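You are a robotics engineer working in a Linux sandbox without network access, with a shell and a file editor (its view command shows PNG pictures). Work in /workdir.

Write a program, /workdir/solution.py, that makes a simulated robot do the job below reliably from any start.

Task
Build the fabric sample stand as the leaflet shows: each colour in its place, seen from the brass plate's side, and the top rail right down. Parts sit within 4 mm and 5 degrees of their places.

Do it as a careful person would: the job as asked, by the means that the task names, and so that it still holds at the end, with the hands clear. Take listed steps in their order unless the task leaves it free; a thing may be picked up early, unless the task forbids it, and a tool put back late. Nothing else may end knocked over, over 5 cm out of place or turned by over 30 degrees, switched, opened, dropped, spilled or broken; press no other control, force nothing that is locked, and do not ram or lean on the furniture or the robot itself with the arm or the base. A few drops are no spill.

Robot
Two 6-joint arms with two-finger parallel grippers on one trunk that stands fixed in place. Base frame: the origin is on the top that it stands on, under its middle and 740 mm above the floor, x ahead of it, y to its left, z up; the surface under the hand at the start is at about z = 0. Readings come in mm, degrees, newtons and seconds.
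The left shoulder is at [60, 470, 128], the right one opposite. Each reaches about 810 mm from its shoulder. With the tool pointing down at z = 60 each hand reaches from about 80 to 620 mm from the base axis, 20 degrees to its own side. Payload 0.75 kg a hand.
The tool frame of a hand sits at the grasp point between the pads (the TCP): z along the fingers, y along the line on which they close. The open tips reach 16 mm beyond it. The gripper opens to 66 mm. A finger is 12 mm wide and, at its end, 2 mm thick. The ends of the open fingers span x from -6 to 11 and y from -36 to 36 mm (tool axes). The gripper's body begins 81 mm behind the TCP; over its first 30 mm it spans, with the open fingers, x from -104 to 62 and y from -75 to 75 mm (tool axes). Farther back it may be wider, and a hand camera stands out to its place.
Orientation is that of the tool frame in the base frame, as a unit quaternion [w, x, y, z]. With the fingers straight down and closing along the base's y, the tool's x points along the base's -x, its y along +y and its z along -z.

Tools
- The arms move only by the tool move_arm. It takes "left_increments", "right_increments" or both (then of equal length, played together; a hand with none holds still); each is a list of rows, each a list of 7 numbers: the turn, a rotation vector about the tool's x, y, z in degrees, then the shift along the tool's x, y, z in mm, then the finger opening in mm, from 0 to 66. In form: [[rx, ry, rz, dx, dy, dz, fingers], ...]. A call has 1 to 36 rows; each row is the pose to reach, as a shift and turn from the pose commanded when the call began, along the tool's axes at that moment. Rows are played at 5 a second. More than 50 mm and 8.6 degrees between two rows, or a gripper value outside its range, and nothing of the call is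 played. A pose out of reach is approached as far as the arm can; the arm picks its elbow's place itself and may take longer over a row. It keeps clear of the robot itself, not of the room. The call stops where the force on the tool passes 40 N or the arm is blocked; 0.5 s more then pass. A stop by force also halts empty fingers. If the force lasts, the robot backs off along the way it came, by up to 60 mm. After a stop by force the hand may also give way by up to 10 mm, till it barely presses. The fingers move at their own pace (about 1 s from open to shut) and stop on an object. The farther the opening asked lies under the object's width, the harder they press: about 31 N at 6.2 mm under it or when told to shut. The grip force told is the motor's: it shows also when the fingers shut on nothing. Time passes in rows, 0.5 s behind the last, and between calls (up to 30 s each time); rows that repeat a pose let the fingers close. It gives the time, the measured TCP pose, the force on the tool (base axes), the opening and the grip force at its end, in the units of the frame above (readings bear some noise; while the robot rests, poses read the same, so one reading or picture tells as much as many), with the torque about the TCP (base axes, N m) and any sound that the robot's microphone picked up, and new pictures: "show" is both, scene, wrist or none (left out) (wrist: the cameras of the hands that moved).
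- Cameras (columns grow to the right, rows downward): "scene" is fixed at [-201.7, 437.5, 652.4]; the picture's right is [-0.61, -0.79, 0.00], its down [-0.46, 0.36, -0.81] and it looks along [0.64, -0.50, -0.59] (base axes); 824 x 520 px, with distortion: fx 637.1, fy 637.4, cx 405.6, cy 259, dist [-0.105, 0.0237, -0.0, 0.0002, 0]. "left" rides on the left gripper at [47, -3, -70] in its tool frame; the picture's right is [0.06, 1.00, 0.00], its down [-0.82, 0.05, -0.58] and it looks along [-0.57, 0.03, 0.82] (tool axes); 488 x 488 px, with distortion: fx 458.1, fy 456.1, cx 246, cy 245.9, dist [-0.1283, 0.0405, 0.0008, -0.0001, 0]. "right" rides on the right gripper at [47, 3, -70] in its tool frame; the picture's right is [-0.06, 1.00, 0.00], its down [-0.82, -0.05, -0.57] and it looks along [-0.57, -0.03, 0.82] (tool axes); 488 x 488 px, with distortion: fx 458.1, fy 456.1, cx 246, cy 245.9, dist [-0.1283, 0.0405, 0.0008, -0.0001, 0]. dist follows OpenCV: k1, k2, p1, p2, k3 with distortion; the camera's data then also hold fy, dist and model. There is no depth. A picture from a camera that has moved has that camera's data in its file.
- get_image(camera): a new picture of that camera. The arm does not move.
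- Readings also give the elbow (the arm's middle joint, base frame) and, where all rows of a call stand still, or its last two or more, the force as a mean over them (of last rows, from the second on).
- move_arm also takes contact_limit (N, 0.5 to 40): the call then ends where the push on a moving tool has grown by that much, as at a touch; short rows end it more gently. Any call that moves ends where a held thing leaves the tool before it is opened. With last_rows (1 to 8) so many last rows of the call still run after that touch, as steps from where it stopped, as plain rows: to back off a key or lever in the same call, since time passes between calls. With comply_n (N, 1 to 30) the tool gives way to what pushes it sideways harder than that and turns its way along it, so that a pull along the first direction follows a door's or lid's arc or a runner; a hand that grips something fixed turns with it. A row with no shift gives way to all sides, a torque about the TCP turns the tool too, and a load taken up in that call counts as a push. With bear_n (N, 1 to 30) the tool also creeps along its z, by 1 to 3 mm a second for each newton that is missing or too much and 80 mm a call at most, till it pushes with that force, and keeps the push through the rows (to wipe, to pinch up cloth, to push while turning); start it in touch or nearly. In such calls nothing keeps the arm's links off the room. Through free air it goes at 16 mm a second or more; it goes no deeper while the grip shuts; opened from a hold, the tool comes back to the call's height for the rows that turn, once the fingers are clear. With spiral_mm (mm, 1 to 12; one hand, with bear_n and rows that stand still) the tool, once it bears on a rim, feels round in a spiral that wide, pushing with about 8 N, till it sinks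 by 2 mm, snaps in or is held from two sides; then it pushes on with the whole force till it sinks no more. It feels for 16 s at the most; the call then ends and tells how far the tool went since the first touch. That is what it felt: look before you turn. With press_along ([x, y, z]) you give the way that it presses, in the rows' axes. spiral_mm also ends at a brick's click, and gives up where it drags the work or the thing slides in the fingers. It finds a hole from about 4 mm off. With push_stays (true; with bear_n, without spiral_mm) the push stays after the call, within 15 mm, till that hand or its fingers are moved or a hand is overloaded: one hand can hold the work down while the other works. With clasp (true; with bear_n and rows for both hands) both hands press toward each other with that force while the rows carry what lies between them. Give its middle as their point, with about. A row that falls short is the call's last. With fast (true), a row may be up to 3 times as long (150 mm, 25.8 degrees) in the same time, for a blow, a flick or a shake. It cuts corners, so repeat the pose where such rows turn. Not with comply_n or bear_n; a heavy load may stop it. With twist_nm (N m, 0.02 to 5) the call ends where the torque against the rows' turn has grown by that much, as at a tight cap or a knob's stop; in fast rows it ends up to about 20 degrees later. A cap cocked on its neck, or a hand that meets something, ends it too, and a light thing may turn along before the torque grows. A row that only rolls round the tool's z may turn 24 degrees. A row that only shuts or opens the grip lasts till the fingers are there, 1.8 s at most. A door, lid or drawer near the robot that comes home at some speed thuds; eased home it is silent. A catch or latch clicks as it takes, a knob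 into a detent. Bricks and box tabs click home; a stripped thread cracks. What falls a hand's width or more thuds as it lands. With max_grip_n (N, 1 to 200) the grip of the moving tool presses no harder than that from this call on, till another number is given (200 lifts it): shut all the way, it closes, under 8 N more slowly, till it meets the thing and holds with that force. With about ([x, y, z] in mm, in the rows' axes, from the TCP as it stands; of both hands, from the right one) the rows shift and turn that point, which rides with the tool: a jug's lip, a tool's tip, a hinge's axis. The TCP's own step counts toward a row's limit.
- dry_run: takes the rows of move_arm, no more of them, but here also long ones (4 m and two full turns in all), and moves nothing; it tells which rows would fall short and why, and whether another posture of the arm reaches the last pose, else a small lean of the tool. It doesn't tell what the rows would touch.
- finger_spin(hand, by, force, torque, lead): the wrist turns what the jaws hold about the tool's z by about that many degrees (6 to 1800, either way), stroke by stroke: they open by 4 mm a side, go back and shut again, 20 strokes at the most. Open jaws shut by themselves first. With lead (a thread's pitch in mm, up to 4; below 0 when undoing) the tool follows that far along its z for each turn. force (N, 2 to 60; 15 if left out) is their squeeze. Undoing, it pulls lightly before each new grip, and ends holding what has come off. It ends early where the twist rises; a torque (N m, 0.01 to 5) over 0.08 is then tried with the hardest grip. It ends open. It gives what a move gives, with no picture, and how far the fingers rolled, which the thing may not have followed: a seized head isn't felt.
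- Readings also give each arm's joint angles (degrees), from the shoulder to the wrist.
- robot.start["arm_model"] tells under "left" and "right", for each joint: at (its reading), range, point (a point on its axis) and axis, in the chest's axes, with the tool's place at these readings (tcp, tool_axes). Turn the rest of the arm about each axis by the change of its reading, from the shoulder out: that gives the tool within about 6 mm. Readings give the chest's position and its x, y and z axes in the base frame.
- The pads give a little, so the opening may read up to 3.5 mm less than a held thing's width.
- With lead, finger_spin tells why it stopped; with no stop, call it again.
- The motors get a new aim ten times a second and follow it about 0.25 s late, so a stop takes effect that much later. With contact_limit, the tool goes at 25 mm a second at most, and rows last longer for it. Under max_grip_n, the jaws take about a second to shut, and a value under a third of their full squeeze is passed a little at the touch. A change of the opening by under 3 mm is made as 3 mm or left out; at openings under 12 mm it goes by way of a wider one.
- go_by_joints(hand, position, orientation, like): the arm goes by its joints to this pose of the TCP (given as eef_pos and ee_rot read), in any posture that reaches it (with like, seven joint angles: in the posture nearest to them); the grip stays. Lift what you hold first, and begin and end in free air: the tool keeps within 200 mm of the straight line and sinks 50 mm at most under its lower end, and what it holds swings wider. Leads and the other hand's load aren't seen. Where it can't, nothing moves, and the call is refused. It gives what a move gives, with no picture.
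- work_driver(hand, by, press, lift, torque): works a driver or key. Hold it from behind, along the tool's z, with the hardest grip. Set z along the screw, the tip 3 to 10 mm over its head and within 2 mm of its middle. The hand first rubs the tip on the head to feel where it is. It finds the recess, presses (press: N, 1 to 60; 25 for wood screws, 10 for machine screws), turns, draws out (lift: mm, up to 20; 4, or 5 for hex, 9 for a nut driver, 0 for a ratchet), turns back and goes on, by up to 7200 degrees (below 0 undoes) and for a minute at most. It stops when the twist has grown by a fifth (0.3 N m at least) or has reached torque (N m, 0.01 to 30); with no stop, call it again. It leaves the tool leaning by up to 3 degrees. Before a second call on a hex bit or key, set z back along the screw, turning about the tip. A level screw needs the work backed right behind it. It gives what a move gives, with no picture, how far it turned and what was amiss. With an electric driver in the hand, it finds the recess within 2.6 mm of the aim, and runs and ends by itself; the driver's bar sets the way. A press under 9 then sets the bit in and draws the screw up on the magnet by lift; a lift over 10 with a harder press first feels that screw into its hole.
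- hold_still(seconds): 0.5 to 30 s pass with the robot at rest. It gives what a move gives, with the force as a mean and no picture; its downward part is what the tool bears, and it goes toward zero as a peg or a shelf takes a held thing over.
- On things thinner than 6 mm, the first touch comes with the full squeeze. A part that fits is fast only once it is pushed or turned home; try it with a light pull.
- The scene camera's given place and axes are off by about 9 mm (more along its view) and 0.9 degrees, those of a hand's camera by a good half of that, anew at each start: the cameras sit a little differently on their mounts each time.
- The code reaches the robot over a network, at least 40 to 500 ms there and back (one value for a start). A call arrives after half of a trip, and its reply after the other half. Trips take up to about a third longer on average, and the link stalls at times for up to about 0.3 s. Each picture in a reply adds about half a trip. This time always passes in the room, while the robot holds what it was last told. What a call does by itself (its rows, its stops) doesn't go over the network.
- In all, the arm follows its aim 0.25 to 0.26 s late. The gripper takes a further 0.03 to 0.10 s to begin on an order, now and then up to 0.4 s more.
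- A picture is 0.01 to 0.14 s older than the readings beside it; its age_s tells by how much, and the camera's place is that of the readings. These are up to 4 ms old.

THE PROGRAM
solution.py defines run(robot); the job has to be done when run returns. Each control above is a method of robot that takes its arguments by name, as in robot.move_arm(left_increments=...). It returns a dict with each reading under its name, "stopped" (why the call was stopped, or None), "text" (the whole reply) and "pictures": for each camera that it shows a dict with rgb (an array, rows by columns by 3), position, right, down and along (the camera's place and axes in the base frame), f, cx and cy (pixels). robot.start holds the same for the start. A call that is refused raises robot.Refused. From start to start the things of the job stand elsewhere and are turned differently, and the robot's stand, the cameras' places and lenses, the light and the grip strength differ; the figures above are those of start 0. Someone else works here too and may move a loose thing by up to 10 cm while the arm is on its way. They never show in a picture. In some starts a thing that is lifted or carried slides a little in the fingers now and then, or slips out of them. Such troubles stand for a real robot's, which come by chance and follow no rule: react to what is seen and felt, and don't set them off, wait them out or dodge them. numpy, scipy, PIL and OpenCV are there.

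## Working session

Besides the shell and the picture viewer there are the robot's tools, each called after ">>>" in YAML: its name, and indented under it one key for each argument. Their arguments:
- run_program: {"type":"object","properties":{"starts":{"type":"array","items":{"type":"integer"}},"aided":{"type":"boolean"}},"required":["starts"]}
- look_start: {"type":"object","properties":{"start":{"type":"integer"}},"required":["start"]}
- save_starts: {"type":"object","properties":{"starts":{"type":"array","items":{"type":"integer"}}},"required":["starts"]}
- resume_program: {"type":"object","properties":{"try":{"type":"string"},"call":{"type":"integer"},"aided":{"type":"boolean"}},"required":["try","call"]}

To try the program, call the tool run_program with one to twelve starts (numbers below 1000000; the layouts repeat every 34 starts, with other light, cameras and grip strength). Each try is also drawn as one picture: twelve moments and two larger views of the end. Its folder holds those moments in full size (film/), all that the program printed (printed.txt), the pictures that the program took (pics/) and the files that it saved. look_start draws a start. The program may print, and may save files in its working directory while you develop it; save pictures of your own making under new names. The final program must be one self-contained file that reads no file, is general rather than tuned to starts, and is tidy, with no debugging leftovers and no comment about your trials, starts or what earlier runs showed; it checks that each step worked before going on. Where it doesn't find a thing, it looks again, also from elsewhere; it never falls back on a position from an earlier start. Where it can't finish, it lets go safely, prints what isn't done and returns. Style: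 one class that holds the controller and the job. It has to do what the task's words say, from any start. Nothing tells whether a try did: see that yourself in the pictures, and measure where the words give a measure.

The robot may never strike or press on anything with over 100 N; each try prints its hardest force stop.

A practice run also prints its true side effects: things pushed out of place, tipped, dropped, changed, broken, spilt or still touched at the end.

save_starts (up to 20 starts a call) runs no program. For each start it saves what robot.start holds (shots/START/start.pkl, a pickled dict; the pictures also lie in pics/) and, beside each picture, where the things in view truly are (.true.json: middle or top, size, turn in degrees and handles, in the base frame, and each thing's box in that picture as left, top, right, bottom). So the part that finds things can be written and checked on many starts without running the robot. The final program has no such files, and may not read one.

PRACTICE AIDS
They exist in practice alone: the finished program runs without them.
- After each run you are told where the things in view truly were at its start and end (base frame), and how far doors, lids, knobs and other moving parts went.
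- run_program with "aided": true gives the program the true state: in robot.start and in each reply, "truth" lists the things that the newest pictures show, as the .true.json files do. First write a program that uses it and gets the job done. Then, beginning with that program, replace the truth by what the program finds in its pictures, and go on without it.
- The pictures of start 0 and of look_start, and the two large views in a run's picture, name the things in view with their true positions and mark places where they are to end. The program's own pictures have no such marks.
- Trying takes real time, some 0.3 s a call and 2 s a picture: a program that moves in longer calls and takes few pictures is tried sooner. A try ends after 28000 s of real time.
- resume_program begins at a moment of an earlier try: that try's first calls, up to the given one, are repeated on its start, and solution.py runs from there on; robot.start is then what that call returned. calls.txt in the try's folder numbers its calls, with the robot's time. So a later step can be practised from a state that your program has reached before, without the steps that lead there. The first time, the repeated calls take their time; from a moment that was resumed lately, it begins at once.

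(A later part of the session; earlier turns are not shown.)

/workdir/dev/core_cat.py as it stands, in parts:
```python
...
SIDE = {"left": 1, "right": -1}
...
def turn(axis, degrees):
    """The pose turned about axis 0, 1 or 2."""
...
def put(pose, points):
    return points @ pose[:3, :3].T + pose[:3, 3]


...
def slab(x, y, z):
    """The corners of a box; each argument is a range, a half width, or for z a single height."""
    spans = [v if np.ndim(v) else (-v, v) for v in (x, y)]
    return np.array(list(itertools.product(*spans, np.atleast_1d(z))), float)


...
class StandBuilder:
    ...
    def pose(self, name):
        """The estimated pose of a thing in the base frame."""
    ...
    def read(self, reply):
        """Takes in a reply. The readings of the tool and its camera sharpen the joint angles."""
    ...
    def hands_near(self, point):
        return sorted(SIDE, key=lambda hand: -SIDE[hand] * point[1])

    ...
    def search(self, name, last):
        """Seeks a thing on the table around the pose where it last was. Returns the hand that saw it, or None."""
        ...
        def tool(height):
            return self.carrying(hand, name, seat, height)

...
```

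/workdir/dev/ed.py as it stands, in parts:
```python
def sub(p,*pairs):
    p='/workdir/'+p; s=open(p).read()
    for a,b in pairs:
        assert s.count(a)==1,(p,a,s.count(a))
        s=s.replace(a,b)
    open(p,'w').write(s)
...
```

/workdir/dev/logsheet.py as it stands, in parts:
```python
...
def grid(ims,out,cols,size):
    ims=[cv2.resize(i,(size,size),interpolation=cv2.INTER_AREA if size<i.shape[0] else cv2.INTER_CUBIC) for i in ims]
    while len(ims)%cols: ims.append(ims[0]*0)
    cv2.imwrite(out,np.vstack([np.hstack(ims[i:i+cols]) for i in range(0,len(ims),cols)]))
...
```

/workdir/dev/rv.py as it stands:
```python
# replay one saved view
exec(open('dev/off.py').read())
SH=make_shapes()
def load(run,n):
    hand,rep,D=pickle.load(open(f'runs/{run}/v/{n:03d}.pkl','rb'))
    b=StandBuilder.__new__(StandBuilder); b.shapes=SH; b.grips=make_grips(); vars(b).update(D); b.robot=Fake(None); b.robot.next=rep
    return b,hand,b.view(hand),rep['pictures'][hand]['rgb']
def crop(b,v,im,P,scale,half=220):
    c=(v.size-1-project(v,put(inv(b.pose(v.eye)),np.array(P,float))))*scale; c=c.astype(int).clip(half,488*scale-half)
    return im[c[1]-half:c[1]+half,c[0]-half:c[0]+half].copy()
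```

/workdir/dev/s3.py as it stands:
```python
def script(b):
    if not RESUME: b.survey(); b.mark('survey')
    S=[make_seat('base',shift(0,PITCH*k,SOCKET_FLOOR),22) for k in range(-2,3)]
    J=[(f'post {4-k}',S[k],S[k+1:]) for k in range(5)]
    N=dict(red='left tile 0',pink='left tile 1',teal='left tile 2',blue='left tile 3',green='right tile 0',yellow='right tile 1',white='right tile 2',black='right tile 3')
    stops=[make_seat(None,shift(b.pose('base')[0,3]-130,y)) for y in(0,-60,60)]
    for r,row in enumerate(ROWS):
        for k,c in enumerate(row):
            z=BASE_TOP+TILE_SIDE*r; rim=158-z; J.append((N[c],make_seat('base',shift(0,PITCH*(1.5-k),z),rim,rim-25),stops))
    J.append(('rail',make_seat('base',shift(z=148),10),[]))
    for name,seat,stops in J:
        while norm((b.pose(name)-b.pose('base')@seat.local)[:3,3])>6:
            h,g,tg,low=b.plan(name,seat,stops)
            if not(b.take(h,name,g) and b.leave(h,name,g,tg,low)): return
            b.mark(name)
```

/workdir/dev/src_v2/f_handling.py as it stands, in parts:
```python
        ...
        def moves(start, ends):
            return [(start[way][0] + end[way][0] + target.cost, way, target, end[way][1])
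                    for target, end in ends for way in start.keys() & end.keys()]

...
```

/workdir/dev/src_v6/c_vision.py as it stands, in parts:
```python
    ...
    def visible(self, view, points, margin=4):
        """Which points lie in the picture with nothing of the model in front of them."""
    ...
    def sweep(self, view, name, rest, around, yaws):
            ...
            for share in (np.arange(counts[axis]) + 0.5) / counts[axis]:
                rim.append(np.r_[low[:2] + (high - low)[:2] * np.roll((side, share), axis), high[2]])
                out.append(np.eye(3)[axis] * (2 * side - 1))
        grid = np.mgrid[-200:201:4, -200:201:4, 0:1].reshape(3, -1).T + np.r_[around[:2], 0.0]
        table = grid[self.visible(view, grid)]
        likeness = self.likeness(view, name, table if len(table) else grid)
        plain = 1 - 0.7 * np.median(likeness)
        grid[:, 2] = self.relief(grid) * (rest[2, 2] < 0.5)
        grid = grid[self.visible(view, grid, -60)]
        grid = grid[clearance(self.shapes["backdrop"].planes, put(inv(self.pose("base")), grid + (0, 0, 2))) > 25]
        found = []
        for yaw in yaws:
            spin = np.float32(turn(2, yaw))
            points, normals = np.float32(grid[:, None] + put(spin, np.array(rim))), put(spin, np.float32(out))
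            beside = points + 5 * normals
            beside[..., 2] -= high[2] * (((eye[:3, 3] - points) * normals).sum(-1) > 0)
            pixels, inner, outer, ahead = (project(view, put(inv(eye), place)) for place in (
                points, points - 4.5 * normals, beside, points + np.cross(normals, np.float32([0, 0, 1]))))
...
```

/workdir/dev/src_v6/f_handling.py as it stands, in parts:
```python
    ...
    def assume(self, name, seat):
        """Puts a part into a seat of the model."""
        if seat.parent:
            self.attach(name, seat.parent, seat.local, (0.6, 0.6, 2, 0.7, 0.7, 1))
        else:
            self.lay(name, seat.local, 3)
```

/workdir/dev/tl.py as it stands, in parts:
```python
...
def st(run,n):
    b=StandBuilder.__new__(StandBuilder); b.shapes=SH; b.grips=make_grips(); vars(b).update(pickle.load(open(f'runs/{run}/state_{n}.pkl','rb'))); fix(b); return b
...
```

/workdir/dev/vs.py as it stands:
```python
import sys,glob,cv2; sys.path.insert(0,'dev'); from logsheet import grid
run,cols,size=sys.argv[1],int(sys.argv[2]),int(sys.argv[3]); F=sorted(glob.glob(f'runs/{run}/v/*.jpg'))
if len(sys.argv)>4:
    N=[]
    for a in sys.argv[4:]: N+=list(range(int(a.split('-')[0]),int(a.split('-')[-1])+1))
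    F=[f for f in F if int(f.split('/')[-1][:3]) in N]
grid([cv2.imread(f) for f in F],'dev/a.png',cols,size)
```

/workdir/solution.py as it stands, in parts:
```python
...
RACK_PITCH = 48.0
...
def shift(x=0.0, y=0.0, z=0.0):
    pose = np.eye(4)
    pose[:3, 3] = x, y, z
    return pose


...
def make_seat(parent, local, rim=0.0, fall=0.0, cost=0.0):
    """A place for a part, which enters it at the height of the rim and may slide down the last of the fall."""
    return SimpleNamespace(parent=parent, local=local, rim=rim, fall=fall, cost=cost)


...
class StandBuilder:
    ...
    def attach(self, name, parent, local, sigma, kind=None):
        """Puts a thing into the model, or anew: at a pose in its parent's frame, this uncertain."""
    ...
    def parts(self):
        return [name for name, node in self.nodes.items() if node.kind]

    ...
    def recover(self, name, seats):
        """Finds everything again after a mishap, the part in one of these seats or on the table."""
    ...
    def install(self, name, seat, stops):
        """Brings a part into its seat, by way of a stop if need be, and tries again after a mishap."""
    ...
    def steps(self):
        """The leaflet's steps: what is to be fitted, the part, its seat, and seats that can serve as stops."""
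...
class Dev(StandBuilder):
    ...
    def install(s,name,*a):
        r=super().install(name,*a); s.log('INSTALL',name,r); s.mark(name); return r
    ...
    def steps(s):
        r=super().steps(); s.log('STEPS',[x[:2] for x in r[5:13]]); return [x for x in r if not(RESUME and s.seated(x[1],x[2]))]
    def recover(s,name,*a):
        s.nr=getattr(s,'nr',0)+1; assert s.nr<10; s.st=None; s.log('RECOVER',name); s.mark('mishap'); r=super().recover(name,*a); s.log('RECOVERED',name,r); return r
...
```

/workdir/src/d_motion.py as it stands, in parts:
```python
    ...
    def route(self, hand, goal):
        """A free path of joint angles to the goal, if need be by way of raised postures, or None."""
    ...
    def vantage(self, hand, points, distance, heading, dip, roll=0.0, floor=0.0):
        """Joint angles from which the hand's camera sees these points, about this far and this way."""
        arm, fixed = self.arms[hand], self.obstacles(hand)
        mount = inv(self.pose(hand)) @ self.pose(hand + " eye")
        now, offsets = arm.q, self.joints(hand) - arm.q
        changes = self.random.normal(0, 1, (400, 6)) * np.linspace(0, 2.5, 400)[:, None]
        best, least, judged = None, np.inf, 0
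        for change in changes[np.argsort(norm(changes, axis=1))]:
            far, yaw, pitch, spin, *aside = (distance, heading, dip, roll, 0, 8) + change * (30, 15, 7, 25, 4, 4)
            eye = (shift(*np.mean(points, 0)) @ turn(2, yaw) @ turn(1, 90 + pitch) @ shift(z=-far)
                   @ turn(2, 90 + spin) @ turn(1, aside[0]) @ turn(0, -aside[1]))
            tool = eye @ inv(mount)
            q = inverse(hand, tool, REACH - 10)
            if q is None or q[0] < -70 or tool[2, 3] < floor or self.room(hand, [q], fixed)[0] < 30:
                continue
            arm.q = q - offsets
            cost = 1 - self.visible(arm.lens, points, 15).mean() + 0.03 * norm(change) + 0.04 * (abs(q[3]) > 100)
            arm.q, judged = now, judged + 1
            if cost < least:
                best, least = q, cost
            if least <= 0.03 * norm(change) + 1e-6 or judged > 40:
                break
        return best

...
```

```bash
cd /workdir && cat dev/harness.py dev/s12.py dev/s8.py dev/mk.sh dev/tl.py; ls runs | tail -15
```

```text
import pickle, time, os, copy, traceback
np.set_printoptions(suppress=True,linewidth=200,precision=2)
class Tap:
    def __init__(s,robot): s.r=robot; s.start=robot.start; s.Refused=robot.Refused; s.n=CALL0; s.last=robot.start; s.truth={}
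    def __getattr__(s,k):
        f=getattr(s.r,k)
        def g(**kw):
            r=f(**kw); s.n+=1; s.last=r; return r
        return g
class Dev(StandBuilder):
    def __init__(s,robot):
        s.out=open('out.txt','w',buffering=1); s.nv=0; s.t0=time.process_time(); os.makedirs('v',exist_ok=True); s.moves=[]
        if RESUME:
            s.robot=Tap(robot); s.mishaps=(InterruptedError,robot.Refused); s.shapes=make_shapes(); s.grips=make_grips(); vars(s).update(pickle.load(open(RESUME,'rb'))); s.read(robot.start)
        if RESUME:
            vars(s).pop('seat',None)
            for k,n in s.nodes.items():
                if not hasattr(n,'tint'): n.tint=s.tints.get(k,shades(TINT.get(n.kind,(0,0,0))))
        if not RESUME: super().__init__(Tap(robot))
    def log(s,*a): print(f"[{s.robot.n} t{s.robot.last.get('t',0):.0f} c{time.process_time()-s.t0:.0f}]",*a,file=s.out)
    def dump(s): return {k:copy.deepcopy(v) for k,v in vars(s).items() if k not in('robot','mishaps','shapes','grips','out','t0','moves','rgb','nv')}
    def mark(s,tag):
        pickle.dump(s.dump(),open(f'state_{s.robot.n}.pkl','wb')); s.log('MARK',tag)
    def view(s,hand):
        v=super().view(hand); s.nv+=1; v.n=s.nv; v.rgb=s.robot.last['pictures'][hand]['rgb']; v.k=0
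        pickle.dump((hand,s.robot.last,s.dump()),open(f'v/{s.nv:03d}.pkl','wb')); return v
    def draw(b,view,names,text):
        im=np.ascontiguousarray(view.rgb[:,:,::-1]); s=b.outline(view,names)
        if len(s.owner):
            _,px,n,_=b.linearise(view,s); t,f=b.edges_near(view,px,n,2); g=f&(norm(t-px,axis=1)<1)
            for p,k,r in zip(px,g,s.rim): cv2.circle(im,tuple(int(v) for v in p*16),18,((0,255,0) if r else (255,255,0)) if k else ((0,0,255) if r else (255,0,255)),-1,cv2.LINE_AA,4)
        im=im[::-1,::-1].copy(); cv2.putText(im,f'{view.n} {text}',(5,22),0,0.7,(0,0,255),2); cv2.imwrite(f'v/{view.n:03d}.jpg',im)
    def fit(s,view,names,*a,**k):
        m0=inv(s.pose(view.eye))@s.pose(names[0]); r=super().fit(view,names,*a,**k)
        if not getattr(s,'quiet',0):
            s.log('fit',view.n,view.eye[0],{k:round(float(v),2) for k,v in r.items()},coords(inv(m0)@inv(s.pose(view.eye))@s.pose(names[0])).round(1)); s.draw(view,names,f'{view.eye[0]} {names[0]} {r[names[0]]:.2f}')
        return r
    def spot(s,view,name,*a,**k):
        s.quiet=1; r=super().spot(view,name,*a,**k); s.quiet=0; s.log('spot',view.n,name,round(r,2),coords(s.pose(name)).round(1)); s.draw(view,s.family(name),f'{name} {r:.2f}'); return r
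    def follow(s,hand,path,**k):
        q0=s.joints(hand); r=super().follow(hand,path,**k); a=s.arms[hand]; s.moves.append((hand,q0,path[-1],s.joints(hand),a.leads.copy(),a.way.copy(),len(path)))
        if not r: s.log('STOPPED',hand,s.robot.last['stopped'],[l for l in s.robot.last['text'].split('\n') if 'reach' in l],s.robot.last[hand+'_ft_force'])
        return r
    def route(s,hand,goal):
        r=super().route(hand,goal)
        if r is None: s.log('NO ROUTE',hand,s.joints(hand),goal)
        return r
    def vantage(s,hand,*a,**k):
        r=super().vantage(hand,*a,**k)
        if r is None: s.log('NO VANTAGE',hand,a)
        return r
    def true(s,word,near):
        T=[t for t in s.robot.last.get('truth',[]) if word in t['name']]
        if not T: return None
        t=min(T,key=lambda t:norm(np.array(t['centre'])-near)); return t['centre'],t['yaw'],t['tilt']
    def tru(s,name):
        k=s.nodes[name].kind; w={'post':'grooved','tile':'fabric tile','rail':'top rail'}[k]; c=put(s.pose(name),(s.shape(name).low+s.shape(name).high)/2); t=s.true(w,c)
        return f'est {c.round(1)} {coords(s.pose(name))[3:].round(1)} true {t}'
    def rel(s,name):
        return coords(inv(s.pose(s.st.parent)@s.st.local)@s.pose(name)).round(1)
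    def plan(s,name,*a,**k):
        r=super().plan(name,*a,**k)
        if r is None: s.log('NO PLAN',name)
        else: s.log('PLAN',name,r[0],'lean',round(math.degrees(math.acos(-r[1].tool[2,2]))),r[1].tool[:2,0].round(1),'to',coords(s.pose(r[2].parent)@r[2].local).round(),'fall',r[3])
        return r
    def take(s,hand,name,grip):
        s.st=None; r=super().take(hand,name,grip); s.log('TAKE',name,r,s.arms[hand].opening,coords(grip.tool@inv(s.pose(hand))@s.pose(name)).round(1)); return r
    def install(s,name,*a):
        r=super().install(name,*a); s.log('INSTALL',name,r); s.mark(name); return r
    def survey(s):
        if RESUME: return True
        r=super().survey(); s.log('TINTS',{k:v.tint.round(2).tolist() for k,v in s.nodes.items() if v.kind=='tile'}); s.mark('survey'); return r
    def steps(s):
        r=super().steps(); s.log('STEPS',[x[:2] for x in r[5:13]]); return [x for x in r if not(RESUME and s.seated(x[1],x[2]))]
    def recover(s,name,*a):
        s.nr=getattr(s,'nr',0)+1; assert s.nr<7; s.st=None; s.log('RECOVER',name); s.mark('mishap'); r=super().recover(name,*a); s.log('RECOVERED',name,r); return r
    def leave(s,hand,name,seat,lowest):
        s.st=seat; s.held=name; r=super().leave(hand,name,seat,lowest); s.log('LEAVE',name,r,s.rel(name),s.tru(name)); s.st=None; return r
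    def watch(s,hand,name,*a):
        r=super().watch(hand,name,*a); s.log('  watch',r,'hd',round(math.degrees(math.atan2(*s.pose(OTHER[hand]+' eye')[1::-1,2]))),'rel',s.rel(name),'slip',coords(inv(s.nodes[name].local)@inv(s.pose(hand))@s.pose(name)).round(1),s.tru(name)); return r
    def slide(s,hand,goal,*a,**k):
        r=super().slide(hand,goal,*a,**k)
        if getattr(s,'st',None) and s.load(hand): s.log('  slid',s.rel(s.held),s.robot.last[hand+'_ft_force'],s.arms[hand].opening)
        return r
    def dip(s,hand,*a,**k):
        q=s.joints(hand); r=super().dip(hand,*a,**k); s.log('  slid',s.rel(s.held),'dip',round(a[1],1),s.joints(hand)-q,s.robot.last[hand+'_ft_force']); return r
    def trim(s,hand,goal,tip,*a,**k):
        n=s.robot.n; r=super().trim(hand,goal,tip,*a,**k); s.log('  trim',s.robot.n-n,(put(s.pose(hand),tip)-put(goal,tip)).round(1).ravel(),coords(s.pose(hand)@inv(goal))[3:].round(1)); return r
    def splay(s,hand,name,seat):
        s.quiet=1; r=super().splay(hand,name,seat); s.quiet=0
        T=[t for t in s.robot.last.get('truth',[]) if 'grooved' in t['name']]; s.log('  SPLAY',s.nv,round(r,1),[(t['centre'][0],t['centre'][1]) for t in T],s.tru(name)); return r
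    def confirm(s,name,*a):
        r=super().confirm(name,*a); s.log('CONFIRM',name,r,s.nodes[name].parent,s.tru(name)); return r
    def tint(s,view,name):
        r=super().tint(view,name); t=s.nodes[name].tint; s.log('  TINT',view.n,name,r,r-t,round(norm((r-t)*(.3,1,1))/(0.25+0.3*norm(t[1:])),2)); return r
    def search(s,name,*a):
        r=super().search(name,*a); s.log('SEARCH',name,r,coords(s.pose(name)).round(1)); return r
    def centre(s,view,name):
        m=s.pose(name); super().centre(view,name); s.log('  CENTRE',coords(inv(m)@s.pose(name)).round(1))
    def agreement(s,view,name,t):
        if name=='rail': return super().agreement(view,name,t)
        r=super().agreement(view,name,t); s.log('  agree',view.n,r); return r
    def examine(s,name,*a):
        super().examine(name,*a); s.log('EXAMINED',name,s.tru(name)); s.mark('examined')
    def read(s,reply):
        for l in reply.get('text','').split('\n'):
            if any(w in l.lower() for w in('sound','thud','click','left the','slip')) and hasattr(s,'out') and 'robot' in vars(s): s.log('HEARD',l[:200])
        if reply.get('stopped') and hasattr(s,'out') and 'robot' in vars(s): s.log('STOP',reply['stopped'],[reply[h+'_opening'] for h in SIDE],[reply[h+'_eef_pos'] for h in SIDE])
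        return super().read(reply)
def run(robot):
    b=Dev(robot)
    try: script(b)
    except Exception: b.log(traceback.format_exc()); raise
    finally: pickle.dump(b.moves,open('moves.pkl','wb'))
def script(b):
    rng=np.random.default_rng(int(abs(b.robot.start['left_eef_pos'][0])*10+b.robot.start['pictures']['left']['f']*100))
    todo={f'post {k}' for k in rng.choice(5,2,replace=False)}|{f'left tile {rng.integers(4)}',f'right tile {rng.integers(4)}'}
    b.log('DROPS',todo); follow=Dev.follow
    def dropping(s,hand,path,**k):
        name=s.load(hand)
        if name in todo and not s.arms[hand].gap and len(path)>6:
            todo.discard(name); f=rng.uniform(0.5,1.1); z=s.pose(name)[2,3]; n=int(len(path)*f); follow(s,hand,path[:n]); s.log('DROP',name,round(s.pose(name)[2,3]-z),coords(s.pose(name)).round())
            a=s.arms[hand]; g=a.grip; a.gap=g.width+5.; a.grip=None; s.fingers(hand,a.gap); follow(s,hand,path[-1:]); a.grip=g; s.view(hand); s.log('DROPPED',s.tru(name)); s.fingers(hand,0); return True
        return follow(s,hand,path,**k)
    Dev.follow=dropping
    b.build()
def script(b):
    name=NAME; step=[x for x in b.steps() if x[1]==name][0]
    if b.recover(name,[]): b.install(*step[1:])
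#!/bin/bash
# usage: mk.sh script.py [run call]
cd /workdir; cat src/[a-z]_*.py > solution.py
if [ -n "$2" ]; then echo "RESUME='/workdir/runs/$2/state_$3.pkl'; CALL0=$3" >> solution.py; else echo "RESUME=None; CALL0=0" >> solution.py; fi
cat dev/harness.py $1 >> solution.py; python3 -m py_compile solution.py
exec(open('dev/rv.py').read())
import re
def fix(b):
    for k,n in b.nodes.items():
        if not hasattr(n,'tint'): n.tint=getattr(b,'tints',{}).get(k,shades(TINT.get(n.kind,(0,0,0))))
def st(run,n):
    b=StandBuilder.__new__(StandBuilder); b.shapes=SH; b.grips=make_grips(); vars(b).update(pickle.load(open(f'runs/{run}/state_{n}.pkl','rb'))); fix(b); return b
def aim(b,v):
    e=b.pose(v.eye); return e[:3,3]-e[:3,2]*e[2,3]/e[2,2]
044_start319
044_start320
044_start321
044_start322
044_start323
045_start222
045_start223
045_start224
045_start225
045_start226
045_start227
045_start228
045_start229
045_start230
045_start231
```

```bash
cd /workdir && for s in 227 230 231; do echo == $s; awk '/RECOVER /{c++} {l[NR]=$0; if(/RECOVER /)last=NR} END{for(i=last-6;i<=NR && i<last+32;i++)print l[i]}' runs/045_start$s/out.txt | cut -c1-260; done
```

```text
== 227
[380 t0 c205] PLAN right tile 1 right lean 30 [-0.  -0.9] to [330.  55.  34.  -0.  -0.  -0.] fall 72.0
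[383 t934 c205] fit 88 r {'right rack': 0.94, 'right tile 0': 1.0, 'right tile 1': 0.9, 'right tile 2': 0.95, 'right tile 3': 0.25} [ 0.6  0.8  0.3 -0.   0.   0. ]
[385 t938 c205]   trim 0 [ 0.3 -0.2  0.6] [ 0.  -0.4 -0.1]
[387 t941 c205]   trim 1 [-0.  -0.3 -0.5] [-0.1  0.1  0.3]
[389 t946 c205] DROP right tile 1 42 [ 249. -350.   48.    0.   -0.  -10.]
[392 t949 c205] DROPPED est [ 247.3 -349.6   76.2] [  0.1   0.3 -10.1] true ([252.0, -353.0, 34.0], -100.0, 0)
[393 t950 c205] RECOVER right tile 1
[393 t950 c205] MARK mishap
[403 t977 c214] spot 90 base 0.61 [329.7 -47.3  -0.1  -0.   -0.1  -0.3]
[405 t988 c220] spot 91 base 0.59 [329.6 -47.3  -0.1  -0.   -0.1  -0.2]
[405 t988 c220] SEARCH base right [329.6 -47.3  -0.1  -0.   -0.1  -0.2]
[408 t1004 c226] spot 92 right rack 0.72 [ 270.6 -355.3   -0.1    0.     0.   -10.4]
[410 t1011 c230] spot 93 right rack 0.71 [ 270.6 -355.2   -0.1    0.     0.   -10.4]
[410 t1011 c230] SEARCH right rack right [ 270.6 -355.2   -0.1    0.     0.   -10.4]
[413 t1022 c233] spot 94 rail 0.74 [ 434.8 -298.3    0.1    0.     0.     4.1]
[415 t1027 c237] spot 95 rail 0.74 [ 434.4 -298.     0.1    0.     0.     4. ]
[415 t1027 c237] SEARCH rail right [ 434.4 -298.     0.1    0.     0.     4. ]
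[418 t1038 c243] spot 96 left rack 0.68 [344.  209.5   0.1  -0.    0.    6.2]
[418 t1038 c243] SEARCH left rack left [344.  209.5   0.1  -0.    0.    6.2]
[421 t1050 c247] spot 97 post rack 0.89 [521.  226.6  -0.1   0.   -0.   12.6]
[423 t1056 c251] spot 98 post rack 0.9 [520.9 227.   -0.    0.   -0.   12.6]
[423 t1056 c251] SEARCH post rack left [520.9 227.   -0.    0.   -0.   12.6]
[424 t1066 c256] NO ROUTE right [ 26.92 -33.23 107.96  -1.3   94.74   6.79] [153.14 -67.94 140.17 -19.24 118.85 118.41]
[426 t1078 c256] fit 99 r {'right rack': 0.99, 'right tile 0': 1.0, 'right tile 1': 1.0, 'right tile 2': 1.0, 'right tile 3': 0.92} [ 1.   1.   0.3  0.  -0.1 -0.1]
[426 t1078 c256]   TINT 99 right tile 1 [-0.15  0.11  0.99] [ 0.08 -0.04 -0.27] 0.44
[426 t1078 c263] NO ROUTE right [-22.37 -55.54 131.02  12.11 100.93 -77.33] [149.08 -43.24 130.21 -13.5  110.44 115.71]
[426 t1078 c263] CONFIRM right tile 1 False right rack est [ 247.2 -350.4   34.4] [ -0.1  -0.1 -10.6] true ([252.0, -353.0, 34.0], -100.0, 0)
[429 t1093 c268] spot 100 right tile 1 0.16 [ 292.  -324.9   26.    76.5   64.3  -76.5]
[431 t1101 c274] spot 101 right tile 1 0.14 [ 230.5 -311.7   26.    76.8   64.1  -76.8]
[433 t1111 c279] spot 102 right tile 1 0.22 [ 271.3 -350.    26.1    8.    89.7   -8. ]
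[435 t1120 c283] spot 103 right tile 1 0.16 [ 288.4 -321.1   26.    76.9   64.   -76.9]
[437 t1129 c288] spot 104 right tile 1 0.17 [ 197.4 -334.9   26.     8.1   89.7   -8.1]
[439 t1137 c293] spot 105 right tile 1 0.12 [ 260.3 -349.3   26.     8.3   89.7   -8.3]
[441 t1147 c298] spot 106 right tile 1 0.11 [ 238.3 -370.6   26.   -60.6   74.4   60.5]
[441 t1147 c302] NO ROUTE right [-15.32 -54.47 112.76   5.03 121.96   7.39] [140.78 -59.28 114.52   0.99 118.95  93.87]
[443 t1162 c307] spot 107 right tile 1 0.21 [ 202.8 -333.3   26.     8.5   89.7   -8.5]
[445 t1171 c311] spot 108 right tile 1 0.09 [ 260.7 -349.5   26.     8.3   89.7   -8.3]
[448 t1188 c317] spot 109 right tile 1 0.05 [ 251.3 -340.2   26.   -11.4   89.5   11.4]
== 230
[522 t0 c264] PLAN right tile 2 right lean 30 [-0.  -0.9] to [286.  37.  91.  -0.   0.   0.] fall 15.0
[524 t1508 c264] fit 119 r {'right rack': 0.98, 'right tile 0': 0.38, 'right tile 2': 0.93} [ 0.7  0.1  0.  -0.  -0.  -0. ]
[526 t1512 c264]   trim 0 [-0.3 -0.2 -0. ] [ 0.  -0.2  0.2]
[528 t1516 c264]   trim 1 [-0.2  0.3  0.1] [-0.1  0.  -0. ]
[530 t1521 c264] DROP right tile 2 38 [ 180. -250.   44.   -0.   -0.   26.]
[533 t1526 c264] DROPPED est [ 182.5 -248.7   77.5] [-0.  -0.7 26. ] true ([177.0, -252.0, 34.0], -65.0, 0)
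[534 t1528 c264] RECOVER right tile 2
[534 t1528 c264] MARK mishap
[544 t1557 c271] spot 121 base 0.59 [286.5   3.4  -0.3  -0.   -0.    0.5]
[546 t1567 c277] spot 122 base 0.56 [286.5   3.4  -0.2  -0.   -0.    0.5]
[546 t1567 c277] SEARCH base left [286.5   3.4  -0.2  -0.   -0.    0.5]
[549 t1586 c283] spot 123 right rack 0.79 [ 158.9 -260.5   -0.    -0.    -0.    25.7]
[549 t1586 c283] SEARCH right rack right [ 158.9 -260.5   -0.    -0.    -0.    25.7]
[552 t1600 c286] spot 124 rail 0.73 [ 409.2 -110.1   -0.    -0.    -0.    -5.2]
[552 t1600 c286] SEARCH rail right [ 409.2 -110.1   -0.    -0.    -0.    -5.2]
[555 t1614 c292] spot 125 left rack 0.86 [156.2 279.7   0.1  -0.   -0.    2.9]
[555 t1614 c292] SEARCH left rack left [156.2 279.7   0.1  -0.   -0.    2.9]
[558 t1628 c296] spot 126 post rack 0.89 [472.5 269.4   0.    0.   -0.   -1.6]
[558 t1628 c296] SEARCH post rack left [472.5 269.4   0.    0.   -0.   -1.6]
[559 t1636 c300] NO ROUTE right [ 26.17 -33.04 108.31  -0.91  94.61   5.65] [154.13 -46.78 136.66 -22.76 112.08  86.69]
[561 t1646 c300] fit 127 r {'right rack': 1.0, 'right tile 0': 0.83, 'right tile 2': 1.0} [-0.3  0.   0.3 -0.1  0.  -0. ]
[561 t1646 c300]   TINT 127 right tile 2 [ 0.27 -0.26 -0.32] [ 0.03 -0.01 -0.  ] 0.03
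[561 t1646 c305] NO ROUTE right [ 19.51 -50.07 131.08  11.14  93.02 -65.2 ] [154.76 -18.5  130.86 -25.34 104.85 104.38]
[561 t1646 c305] CONFIRM right tile 2 False right rack est [ 181.2 -250.2   34.5] [ 0.2  0.5 25.8] true ([177.0, -252.0, 34.0], -65.0, 0)
[564 t1658 c311] spot 128 right tile 2 0.04 [  74.6 -202.     6.    -0.9   90.     0.9]
[566 t1670 c316] spot 129 right tile 2 0.0 [  74.6 -202.     6.    -0.9   90.     0.9]
[569 t1689 c321] spot 130 right tile 2 0.31 [  65.3 -235.5   -0.    -0.    -0.     1.5]
[571 t1703 c327] spot 131 right tile 2 0.13 [-135.3 -107.7    6.   -68.3   69.9   68.3]
[574 t1720 c333] spot 132 right tile 2 0.11 [-169.9  118.9    6.     0.9   90.    -0.9]
[574 t1720 c338] NO ROUTE right [115.74 -12.6   86.63  -0.29 105.28  -4.15] [  3.09 -59.94 119.54  10.95 120.86 -92.52]
[576 t1739 c342] spot 133 right tile 2 0.07 [ 440.1 -299.5   -0.1    0.    -0.     5.6]
[579 t1755 c347] spot 134 right tile 2 0.09 [ 142.6 -156.2    0.     0.     0.    -0.8]
[581 t1765 c352] spot 135 right tile 2 0.26 [ 141.9 -149.1    0.    -0.     0.     0.4]
[583 t1774 c357] spot 136 right tile 2 0.04 [ 113.6 -183.5    0.     0.    -0.   -64.1]
[583 t1774 c357] NO VANTAGE left (array([[ 180.99, -399.34,    0.  ]]), 430, -82.0765412962711, 62, 0.0, 215)
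[585 t1784 c363] spot 137 right tile 2 0.19 [ -95.3 -179.6   -0.1   -0.     0.    90.7]
[588 t1810 c365] STOPPED left None ["left hand out of reach, approached as far as the arm can: row 4 (row 4: the arm would meet the robot's body; short by 4.0 mm and 0.0 degrees)"] [8.1, 11.9, -7.4]
[589 t1814 c367] STOPPED left None ["left hand out of reach, approached as far as the arm can: row 1 (row 1: the arm would meet the robot's body; short by 7.0 mm and 1.0 degrees)"] [5.3, 6.7, -2.9]
== 231
[390 t1101 c259]   TINT 94 right tile 1 [-0.57  0.12  1.03] [-0.38 -0.   -0.19] 0.36
[390 t1101 c259] CONFIRM right tile 1 True right rack est [ 220.  -349.5   32.6] [  0.3   0.  -15.3] true ([223.0, -348.0, 35.0], -105.0, 8)
[390 t1101 c259] RECOVERED right tile 1 True
[395 t0 c261] PLAN right tile 1 right lean 40 [0.  0.8] to [337.  50.  34.  -0.   0. 180.] fall 76.0
[397 t1112 c262] fit 95 r {'right rack': 0.82, 'right tile 0': 1.0, 'right tile 1': 0.15, 'right tile 2': 1.0, 'right tile 3': 0.75} [0.5 0.6 0.2 0.  0.  0. ]
[397 t1112 c262] TAKE right tile 1 False 66.0 [ -1.4 -29.8 -48.6  -0.5  -0.5   0.3]
[397 t1112 c262] RECOVER right tile 1
[397 t1112 c262] MARK mishap
[403 t1130 c268] spot 96 base 0.58 [335.8 -51.7   0.   -0.   -0.   -0.5]
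[405 t1140 c274] spot 97 base 0.61 [335.9 -51.7  -0.   -0.   -0.   -0.5]
[405 t1140 c274] SEARCH base right [335.9 -51.7  -0.   -0.   -0.   -0.5]
[408 t1155 c280] spot 98 right rack 0.68 [ 242.4 -355.5   -0.     0.    -0.   -15.4]
[408 t1155 c280] SEARCH right rack right [ 242.4 -355.5   -0.     0.    -0.   -15.4]
[411 t1168 c283] spot 99 rail 0.73 [ 459.3 -239.2   -0.    -0.     0.    -2.7]
[413 t1174 c286] spot 100 rail 0.72 [ 459.6 -239.3   -0.    -0.    -0.    -2.7]
[413 t1174 c286] SEARCH rail right [ 459.6 -239.3   -0.    -0.    -0.    -2.7]
[416 t1185 c291] spot 101 left rack 0.66 [333.4 206.7   0.   -0.   -0.   -6.1]
[418 t1191 c295] spot 102 left rack 0.66 [333.4 206.6  -0.    0.    0.   -6.1]
[418 t1191 c295] SEARCH left rack left [333.4 206.6  -0.    0.    0.   -6.1]
[421 t1202 c299] spot 103 post rack 0.86 [501.4 261.6   0.   -0.    0.  -11.6]
[423 t1208 c304] spot 104 post rack 0.89 [501.4 261.6  -0.   -0.    0.  -11.5]
[423 t1208 c304] SEARCH post rack left [501.4 261.6  -0.   -0.    0.  -11.5]
[426 t1231 c306] STOPPED right None ["right hand out of reach, approached as far as the arm can: row 15 (row 15: the arm would meet the robot's body; short by 4.0 mm and 3.0 degrees)"] [-4.8, 6.9, 5.1]
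[426 t1231 c311] NO ROUTE right [155.7  -54.49 138.41 -17.34 116.54 122.18] [-29.   -56.11 131.5   12.73 103.32 -88.16]
[426 t1231 c311] CONFIRM right tile 1 False right rack est [ 219.2 -349.1   34.5] [  0.   -0.  -15.4] true ([223.0, -348.0, 35.0], -105.0, 8)
[427 t1238 c316] NO ROUTE right [156.01 -54.49 138.52 -17.31 116.76 122.38] [ 32.99 -53.63 112.03  -0.58 121.15  -7.65]
[430 t1253 c321] spot 105 right tile 1 0.16 [ 267.6 -324.6   25.9   80.3   61.4  -80.3]
[433 t1264 c327] spot 106 right tile 1 0.13 [ 186.7 -333.4   26.    12.6   89.4  -12.6]
[435 t1272 c332] spot 107 right tile 1 0.09 [ 189.9 -335.1   26.    12.2   89.4  -12.2]
[437 t1281 c338] spot 108 right tile 1 0.15 [ 216.6 -359.2   26.   -57.5   76.1   57.5]
[439 t1292 c343] spot 109 right tile 1 0.16 [ 281.1 -330.    26.    80.2   61.5  -80.2]
[441 t1300 c349] spot 110 right tile 1 0.12 [ 185.7 -333.1   26.    11.8   89.4  -11.8]
[444 t1317 c355] spot 111 right tile 1 0.05 [ 175.7 -333.1   25.9   13.6   89.3  -13.6]
[447 t1335 c360] spot 112 right tile 1 0.21 [ 259.5 -320.2   26.    80.    61.6  -80. ]
[449 t1343 c366] spot 113 right tile 1 0.19 [ 187.9 -333.7   26.    11.8   89.4  -11.8]
[451 t1352 c372] spot 114 right tile 1 0.16 [ 188.1 -330.6   26.    12.    89.4  -12. ]
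[454 t1369 c377] spot 115 right tile 1 0.1 [ 178.2 -372.3   26.1   12.1   89.4  -12.1]
[456 t1379 c381] spot 116 right tile 1 0.0 [ 178.2 -372.3   26.1   12.1   89.4  -12.1]
```

```bash
cd /workdir && cp -r src dev/src_v7 && cat dev/rv.py | head -30; cat dev/ed.py; python3 - <<'E'
import pickle,glob,numpy as np
m=[]
for f in glob.glob('runs/04[0-2]_*/moves.pkl')+glob.glob('runs/03[6-9]_*/moves.pkl'):
    M=pickle.load(open(f,'rb'))
    if M: m.append((round(max(x[2][0] for x in M)),f[5:-10]))
print(sorted(m)[::-1][:25])
E
```

```text
# replay one saved view
exec(open('dev/off.py').read())
SH=make_shapes()
def load(run,n):
    hand,rep,D=pickle.load(open(f'runs/{run}/v/{n:03d}.pkl','rb'))
    b=StandBuilder.__new__(StandBuilder); b.shapes=SH; b.grips=make_grips(); vars(b).update(D); b.robot=Fake(None); b.robot.next=rep
    return b,hand,b.view(hand),rep['pictures'][hand]['rgb']
def crop(b,v,im,P,scale,half=220):
    c=(v.size-1-project(v,put(inv(b.pose(v.eye)),np.array(P,float))))*scale; c=c.astype(int).clip(half,488*scale-half)
    return im[c[1]-half:c[1]+half,c[0]-half:c[0]+half].copy()
def sub(p,*pairs):
    p='/workdir/'+p; s=open(p).read()
    for a,b in pairs:
        assert s.count(a)==1,(p,a,s.count(a))
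        s=s.replace(a,b)
    open(p,'w').write(s)
def func(p,name,new):
    import re
    p='/workdir/'+p; s=open(p).read()
    m=re.search(r'^( *)def '+name+r'\(',s,re.M); ind=m[1]
    e=re.compile(r'\n\n+(?= {0,%d}\S)'%len(ind)).search(s,m.end())
    end=e.start()+1 if e else len(s)
    open(p,'w').write(s[:m.start()]+new.strip('\n')+'\n'+s[end:])
[(157, '039_start201'), (140, '038_start160'), (124, '038_start162'), (122, '039_start202'), (121, '039_start160'), (121, '037_start152'), (120, '038_start168'), (118, '039_start207'), (117, '039_start206'), (116, '037_start136'), (115, '042_start209'), (114, '038_start169'), (114, '038_start155'), (114, '037_start138'), (111, '039_start203'), (110, '038_start163'), (110, '037_start150'), (110, '037_start145'), (108, '039_start155'), (108, '038_start164'), (108, '038_start159'), (107, '037_start147'), (107, '037_start140'), (105, '037_start153'), (105, '037_start149')]
```

```bash
cd /workdir && python3 - <<'E'
exec(open('dev/ed.py').read())
sub('src/d_motion.py',("if q is None or q[0] < -70 or tool[2, 3] < floor or","if q is None or not -70 < q[0] < 130 or tool[2, 3] < floor or"))
E
awk 'length>120' src/*.py
cat > dev/t50.py <<'E'
exec(open('dev/tl.py').read())
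import glob,sys,os
runs=sorted(glob.glob('runs/04[0-2]_*'))[int(sys.argv[1])::4]
for r in runs:
    m=re.search(r'\[(\d+) .*MARK survey',open(r+'/out.txt').read()) if os.path.exists(r+'/out.txt') else None
    if not m: continue
    b=st(r[5:],int(m[1])); b.allowed=lambda *a:True
    out=[]
    for name in ['right tile 0','right tile 3','left tile 0','left tile 3','post 0','post 4']:
        node,shape=b.nodes[name],b.shape(name); hand=b.hands_near(b.pose(name)[:3,3])[0]; o=''
        for add in (0,25):
          for left,swing,dip in ((3,0,35),(2,25,50),(1,-15,22)):
            points = put(b.pose(name), slab(0, 0.6 * shape.high[1], np.multiply((0.4, 1), shape.high[2])))
            heading=b.heading(hand,points[0]); points -= (shape.high[0] + 2) * turn(2,heading)[:3, 0]
            q=b.vantage(hand,points,260+shape.high.max()/1.2,heading-SIDE[hand]*swing,dip+add)
            o+='-' if q is None else 'x' if b.route(hand,q) is None else 'o'
          o+=' '
        out.append(o)
    print(r[5:],b.pose('right rack')[:2,3].round(),b.pose('left rack')[:2,3].round(),'|'.join(out),flush=True)
E
nproc; for i in 0 1 2 3; do timeout 550 python3 dev/t50.py $i > /tmp/t50_$i.txt 2>&1 & done; wait; cat /tmp/t50_?.txt
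```

```text
2
```

```bash
cd /workdir && ls runs | cut -c1-3 | uniq -c | tail -12; ls runs/042_start209 runs/039_start201 | head -40; grep -c 'MARK survey' runs/03[6-9]_*/out.txt | head -5
```

```text
      1 034
      3 035
     12 036
     12 037
     12 038
     12 039
      1 040
      1 041
      1 042
     12 043
     12 044
     10 045
runs/039_start201:
calls.txt
film
film.png
moves.pkl
out.txt
pics
printed.txt
solution.py
state_113.pkl
state_159.pkl
state_221.pkl
state_255.pkl
state_303.pkl
state_339.pkl
state_379.pkl
state_407.pkl
state_445.pkl
state_481.pkl
state_496.pkl
state_52.pkl
state_573.pkl
state_624.pkl
state_626.pkl
state_680.pkl
state_83.pkl
v

runs/042_start209:
calls.txt
film
film.png
moves.pkl
out.txt
pics
printed.txt
solution.py
state_138.pkl
state_180.pkl
state_223.pkl
runs/037_start103/out.txt:1
runs/037_start136/out.txt:1
runs/037_start138/out.txt:1
runs/037_start140/out.txt:1
runs/037_start142/out.txt:1
```

```bash
cd /workdir && sed -i "s#runs/04\[0-2\]_\*'))\[int(sys.argv\[1\])::4\]#runs/03[78]_*'))[int(sys.argv[1])::2]#" dev/t50.py && for i in 0 1; do OMP_NUM_THREADS=1 timeout 560 python3 dev/t50.py $i > /tmp/t50_$i.txt 2>&1 & done; wait; cat /tmp/t50_[01].txt
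```

```text
037_start103 [ 232. -356.] [252. 147.] ooo ooo |ooo ooo |ooo ooo |ooo ooo |ooo ooo |ooo ooo 
037_start138 [ 307. -293.] [285. 233.] ooo ooo |ooo ooo |ooo ooo |ooo ooo |ooo ooo |ooo ooo 
037_start142 [ 285. -312.] [321. 241.] ooo ooo |ooo ooo |ooo ooo |ooo ooo |ooo ooo |ooo ooo 
037_start145 [ 295. -324.] [307. 202.] ooo ooo |ooo ooo |ooo ooo |ooo ooo |ooo ooo |ooo ooo 
037_start149 [ 200. -266.] [218. 250.] ooo ooo |ooo ooo |ooo ooo |ooo ooo |ooo ooo |ooo ooo 
037_start152 [ 298. -261.] [183. 266.] ooo ooo |ooo ooo |ooo ooo |ooo ooo |ooo ooo |ooo ooo 
038_start155 [ 310. -327.] [265. 237.] ooo ooo |ooo ooo |ooo ooo |ooo ooo |ooo ooo |ooo ooo 
038_start159 [ 274. -354.] [345. 209.] ooo ooo |ooo ooo |ooo ooo |ooo ooo |ooo ooo |ooo ooo 
038_start161 [ 356. -348.] [225. 223.] ooo ooo |ooo ooo |ooo ooo |ooo ooo |ooo ooo |ooo ooo 
038_start163 [ 242. -356.] [333. 206.] ooo ooo |ooo ooo |ooo ooo |ooo ooo |ooo ooo |ooo ooo 
038_start168 [ 222. -271.] [193. 255.] ooo oox |ooo ooo |ooo ooo |ooo ooo |ooo ooo |ooo ooo 
038_start171 [ 233. -357.] [251. 148.] ooo ooo |ooo ooo |ooo ooo |ooo ooo |ooo ooo |ooo ooo 
037_start136 [ 329. -405.] [355. 194.] ooo ooo |ooo ooo |ooo ooo |ooo ooo |ooo ooo |ooo ooo 
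037_start140 [ 289. -338.] [310. 168.] ooo ooo |ooo ooo |ooo ooo |ooo ooo |ooo ooo |ooo ooo 
037_start144 [ 329. -346.] [385. 242.] ooo ooo |ooo ooo |ooo ooo |ooo ooo |ooo ooo |ooo ooo 
037_start147 [ 335. -341.] [257. 229.] ooo ooo |ooo ooo |ooo ooo |ooo ooo |ooo ooo |ooo ooo 
037_start150 [ 268. -283.] [326. 207.] ooo ooo |ooo ooo |ooo ooo |ooo ooo |ooo ooo |ooo ooo 
037_start153 [ 347. -340.] [213. 219.] ooo ooo |ooo ooo |ooo ooo |ooo ooo |ooo ooo |ooo ooo 
038_start157 [ 313. -252.] [284. 255.] ooo ooo |ooo ooo |ooo ooo |ooo ooo |ooo ooo |ooo ooo 
038_start160 [ 263. -306.] [254. 232.] ooo ooo |ooo ooo |ooo ooo |ooo ooo |ooo ooo |ooo ooo 
038_start162 [ 157. -261.] [156. 280.] ooo ooo |ooo ooo |ooo ooo |ooo ooo |ooo ooo |ooo ooo 
038_start164 [ 300. -299.] [247. 246.] ooo ooo |ooo ooo |ooo ooo |ooo ooo |ooo ooo |ooo ooo 
038_start169 [ 293. -309.] [286. 232.] ooo ooo |ooo ooo |ooo ooo |ooo ooo |ooo ooo |ooo ooo 
038_start174 [ 288. -340.] [308. 167.] ooo ooo |ooo ooo |ooo ooo |ooo ooo |ooo ooo |ooo ooo 
```

```bash
cd /workdir && python3 - <<'E'
exec(open('dev/ed.py').read())
sub('src/f_handling.py',('''        """Puts a part into a seat of the model."""
        if seat.parent:
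            self.attach(name, seat.parent, seat.local, (0.6, 0.6, 2, 0.7, 0.7, 1))''','''        """Puts a part into a seat of the model. In a rack's wide slot it may lean."""
        if seat.parent:
            self.attach(name, seat.parent, seat.local, (0.6, 0.6, 2, 0.7, 0.7 if seat.parent == "base" else 5, 1))'''))
sub('src/c_vision.py',("        grid = grid[self.visible(view, grid, -60)]\n","        grid = grid[self.visible(view, grid, -60) & (grid[:, 0] > 0)]\n"))
E
awk 'length>120' src/*.py
cat > dev/s13.py <<'E'
def script(b):
    name=[n for n in b.parts() if b.nodes[n].kind=='tile' and b.nodes[n].parent is None or n==NAME][-1]
    step=[x for x in b.steps() if x[1]==name][0]; k=int(name[-1]); b.nr=0
    if b.recover(name,[make_seat(name.split()[0]+' rack',shift(RACK_PITCH * (k - 1.5), 0, 6))]): b.install(*step[1:])
NAME='right tile 1'
E
dev/mk.sh dev/s13.py 045_start231 397; tail -3 solution.py
```

```text
    step=[x for x in b.steps() if x[1]==name][0]; k=int(name[-1]); b.nr=0
    if b.recover(name,[make_seat(name.split()[0]+' rack',shift(RACK_PITCH * (k - 1.5), 0, 6))]): b.install(*step[1:])
NAME='right tile 1'
```

>>> resume_program:
  try: "045_start231"
  call: 397
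  aided: true

```text
start 231: the program ran to its end; ended at 1388 s after 63 calls; force stops 0; side effects: none; picture: runs/046_start231/film.png
truly, at the start (base frame, mm): grooved post middle [513.0, 359.0, 81.0], turned -101.0 degrees; grooved post middle [504.0, 312.0, 81.0], turned -101.0 degrees; grooved post middle [495.0, 265.0, 81.0], turned -101.0 degrees; grooved post middle [486.0, 217.0, 81.0], turned -101.0 degrees; grooved post middle [477.0, 170.0, 81.0], turned -101.0 degrees; fabric tile middle [220.0, -348.0, 34.0], turned -105.0 degrees; fabric tile middle [352.0, 205.0, 34.0], turned -95.0 degrees; fabric tile middle [257.0, 215.0, 34.0], turned -95.0 degrees; fabric tile middle [313.0, -372.0, 34.0], turned -105.0 degrees; fabric tile middle [400.0, 201.0, 34.0], turned -95.0 degrees; fabric tile middle [267.0, -360.0, 34.0], turned -105.0 degrees; fabric tile middle [174.0, -335.0, 34.0], turned -105.0 degrees; fabric tile middle [304.0, 210.0, 34.0], turned -95.0 degrees; top rail middle [460.0, -236.0, 10.0], turned -92.0 degrees; sample stand base middle [335.0, -50.0, 17.0], turned -90.0 degrees; tile holder middle [328.0, 208.0, 10.0], turned -95.0 degrees
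truly, at the end (base frame, mm): grooved post middle [335.0, -186.0, 85.0], turned -90.0 degrees; grooved post middle [335.0, -118.0, 85.0], turned -90.0 degrees; grooved post middle [335.0, -50.0, 85.0], turned -90.0 degrees; grooved post middle [335.0, 18.0, 85.0], turned -90.0 degrees; grooved post middle [335.0, 86.0, 85.0], turned -90.0 degrees; fabric tile middle [223.0, -348.0, 35.0], turned -105.0 degrees; fabric tile middle [352.0, 205.0, 34.0], turned -95.0 degrees; fabric tile middle [257.0, 215.0, 34.0], turned -95.0 degrees; fabric tile middle [313.0, -372.0, 34.0], turned -105.0 degrees; fabric tile middle [267.0, -360.0, 34.0], turned -105.0 degrees; fabric tile middle [174.0, -335.0, 34.0], turned -105.0 degrees; fabric tile middle [304.0, 210.0, 34.0], turned -95.0 degrees; top rail middle [460.0, -236.0, 10.0], turned -92.0 degrees; sample stand base middle [335.0, -50.0, 17.0], turned -90.0 degrees; tile holder middle [244.0, -354.0, 10.0], turned -105.0 degrees; tile holder middle [328.0, 208.0, 10.0], turned -95.0 degrees
```

```bash
cd /workdir && cut -c1-240 runs/046_start231/out.txt | grep -v 'spot\|SEARCH' | head -60
```

```text
[397 t1112 c0] STEPS [('the yellow tile', 'right tile 1'), ('the teal tile', 'left tile 2'), ('the red tile', 'left tile 0'), ('the black tile', 'right tile 3'), ('the blue tile', 'left tile 3'), ('the white tile', 'right tile 2'), ('the gr
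[397 t1112 c0] RECOVER right tile 1
[397 t1112 c0] MARK mishap
[427 t1230 c46] fit 10 r {'right rack': 0.96, 'right tile 0': 0.9, 'right tile 1': 0.5, 'right tile 2': 0.95, 'right tile 3': 1.0} [ 0.3 -0.4 -0.1 -0.1 -0.  -0. ]
[429 t1236 c46] fit 11 r {'right rack': 0.99, 'right tile 0': 0.81, 'right tile 1': 0.48, 'right tile 2': 0.95, 'right tile 3': 1.0} [-0.1  0.1  0.1 -0.  -0.   0. ]
[429 t1236 c46] CONFIRM right tile 1 False right rack est [ 218.7 -348.7   34.5] [ -0.2  -1.2 -15.5] true ([223.0, -348.0, 35.0], -105.0, 8)
[456 t1371 c107] NO VANTAGE left (array([[ 220.2 , -498.97,    0.  ]]), 430, -80.61227108425902, 62, 0.0, 215)
[456 t1371 c107] NO VANTAGE left (array([[  90.2 , -348.97,    0.  ]]), 430, -87.88820663151648, 62, 0.0, 215)
[460 t1388 c115] RECOVERED right tile 1 False
```

```bash
cd /workdir && python3 dev/vs.py 046_start231 2 700 10 11
```

```text
(no output)
```

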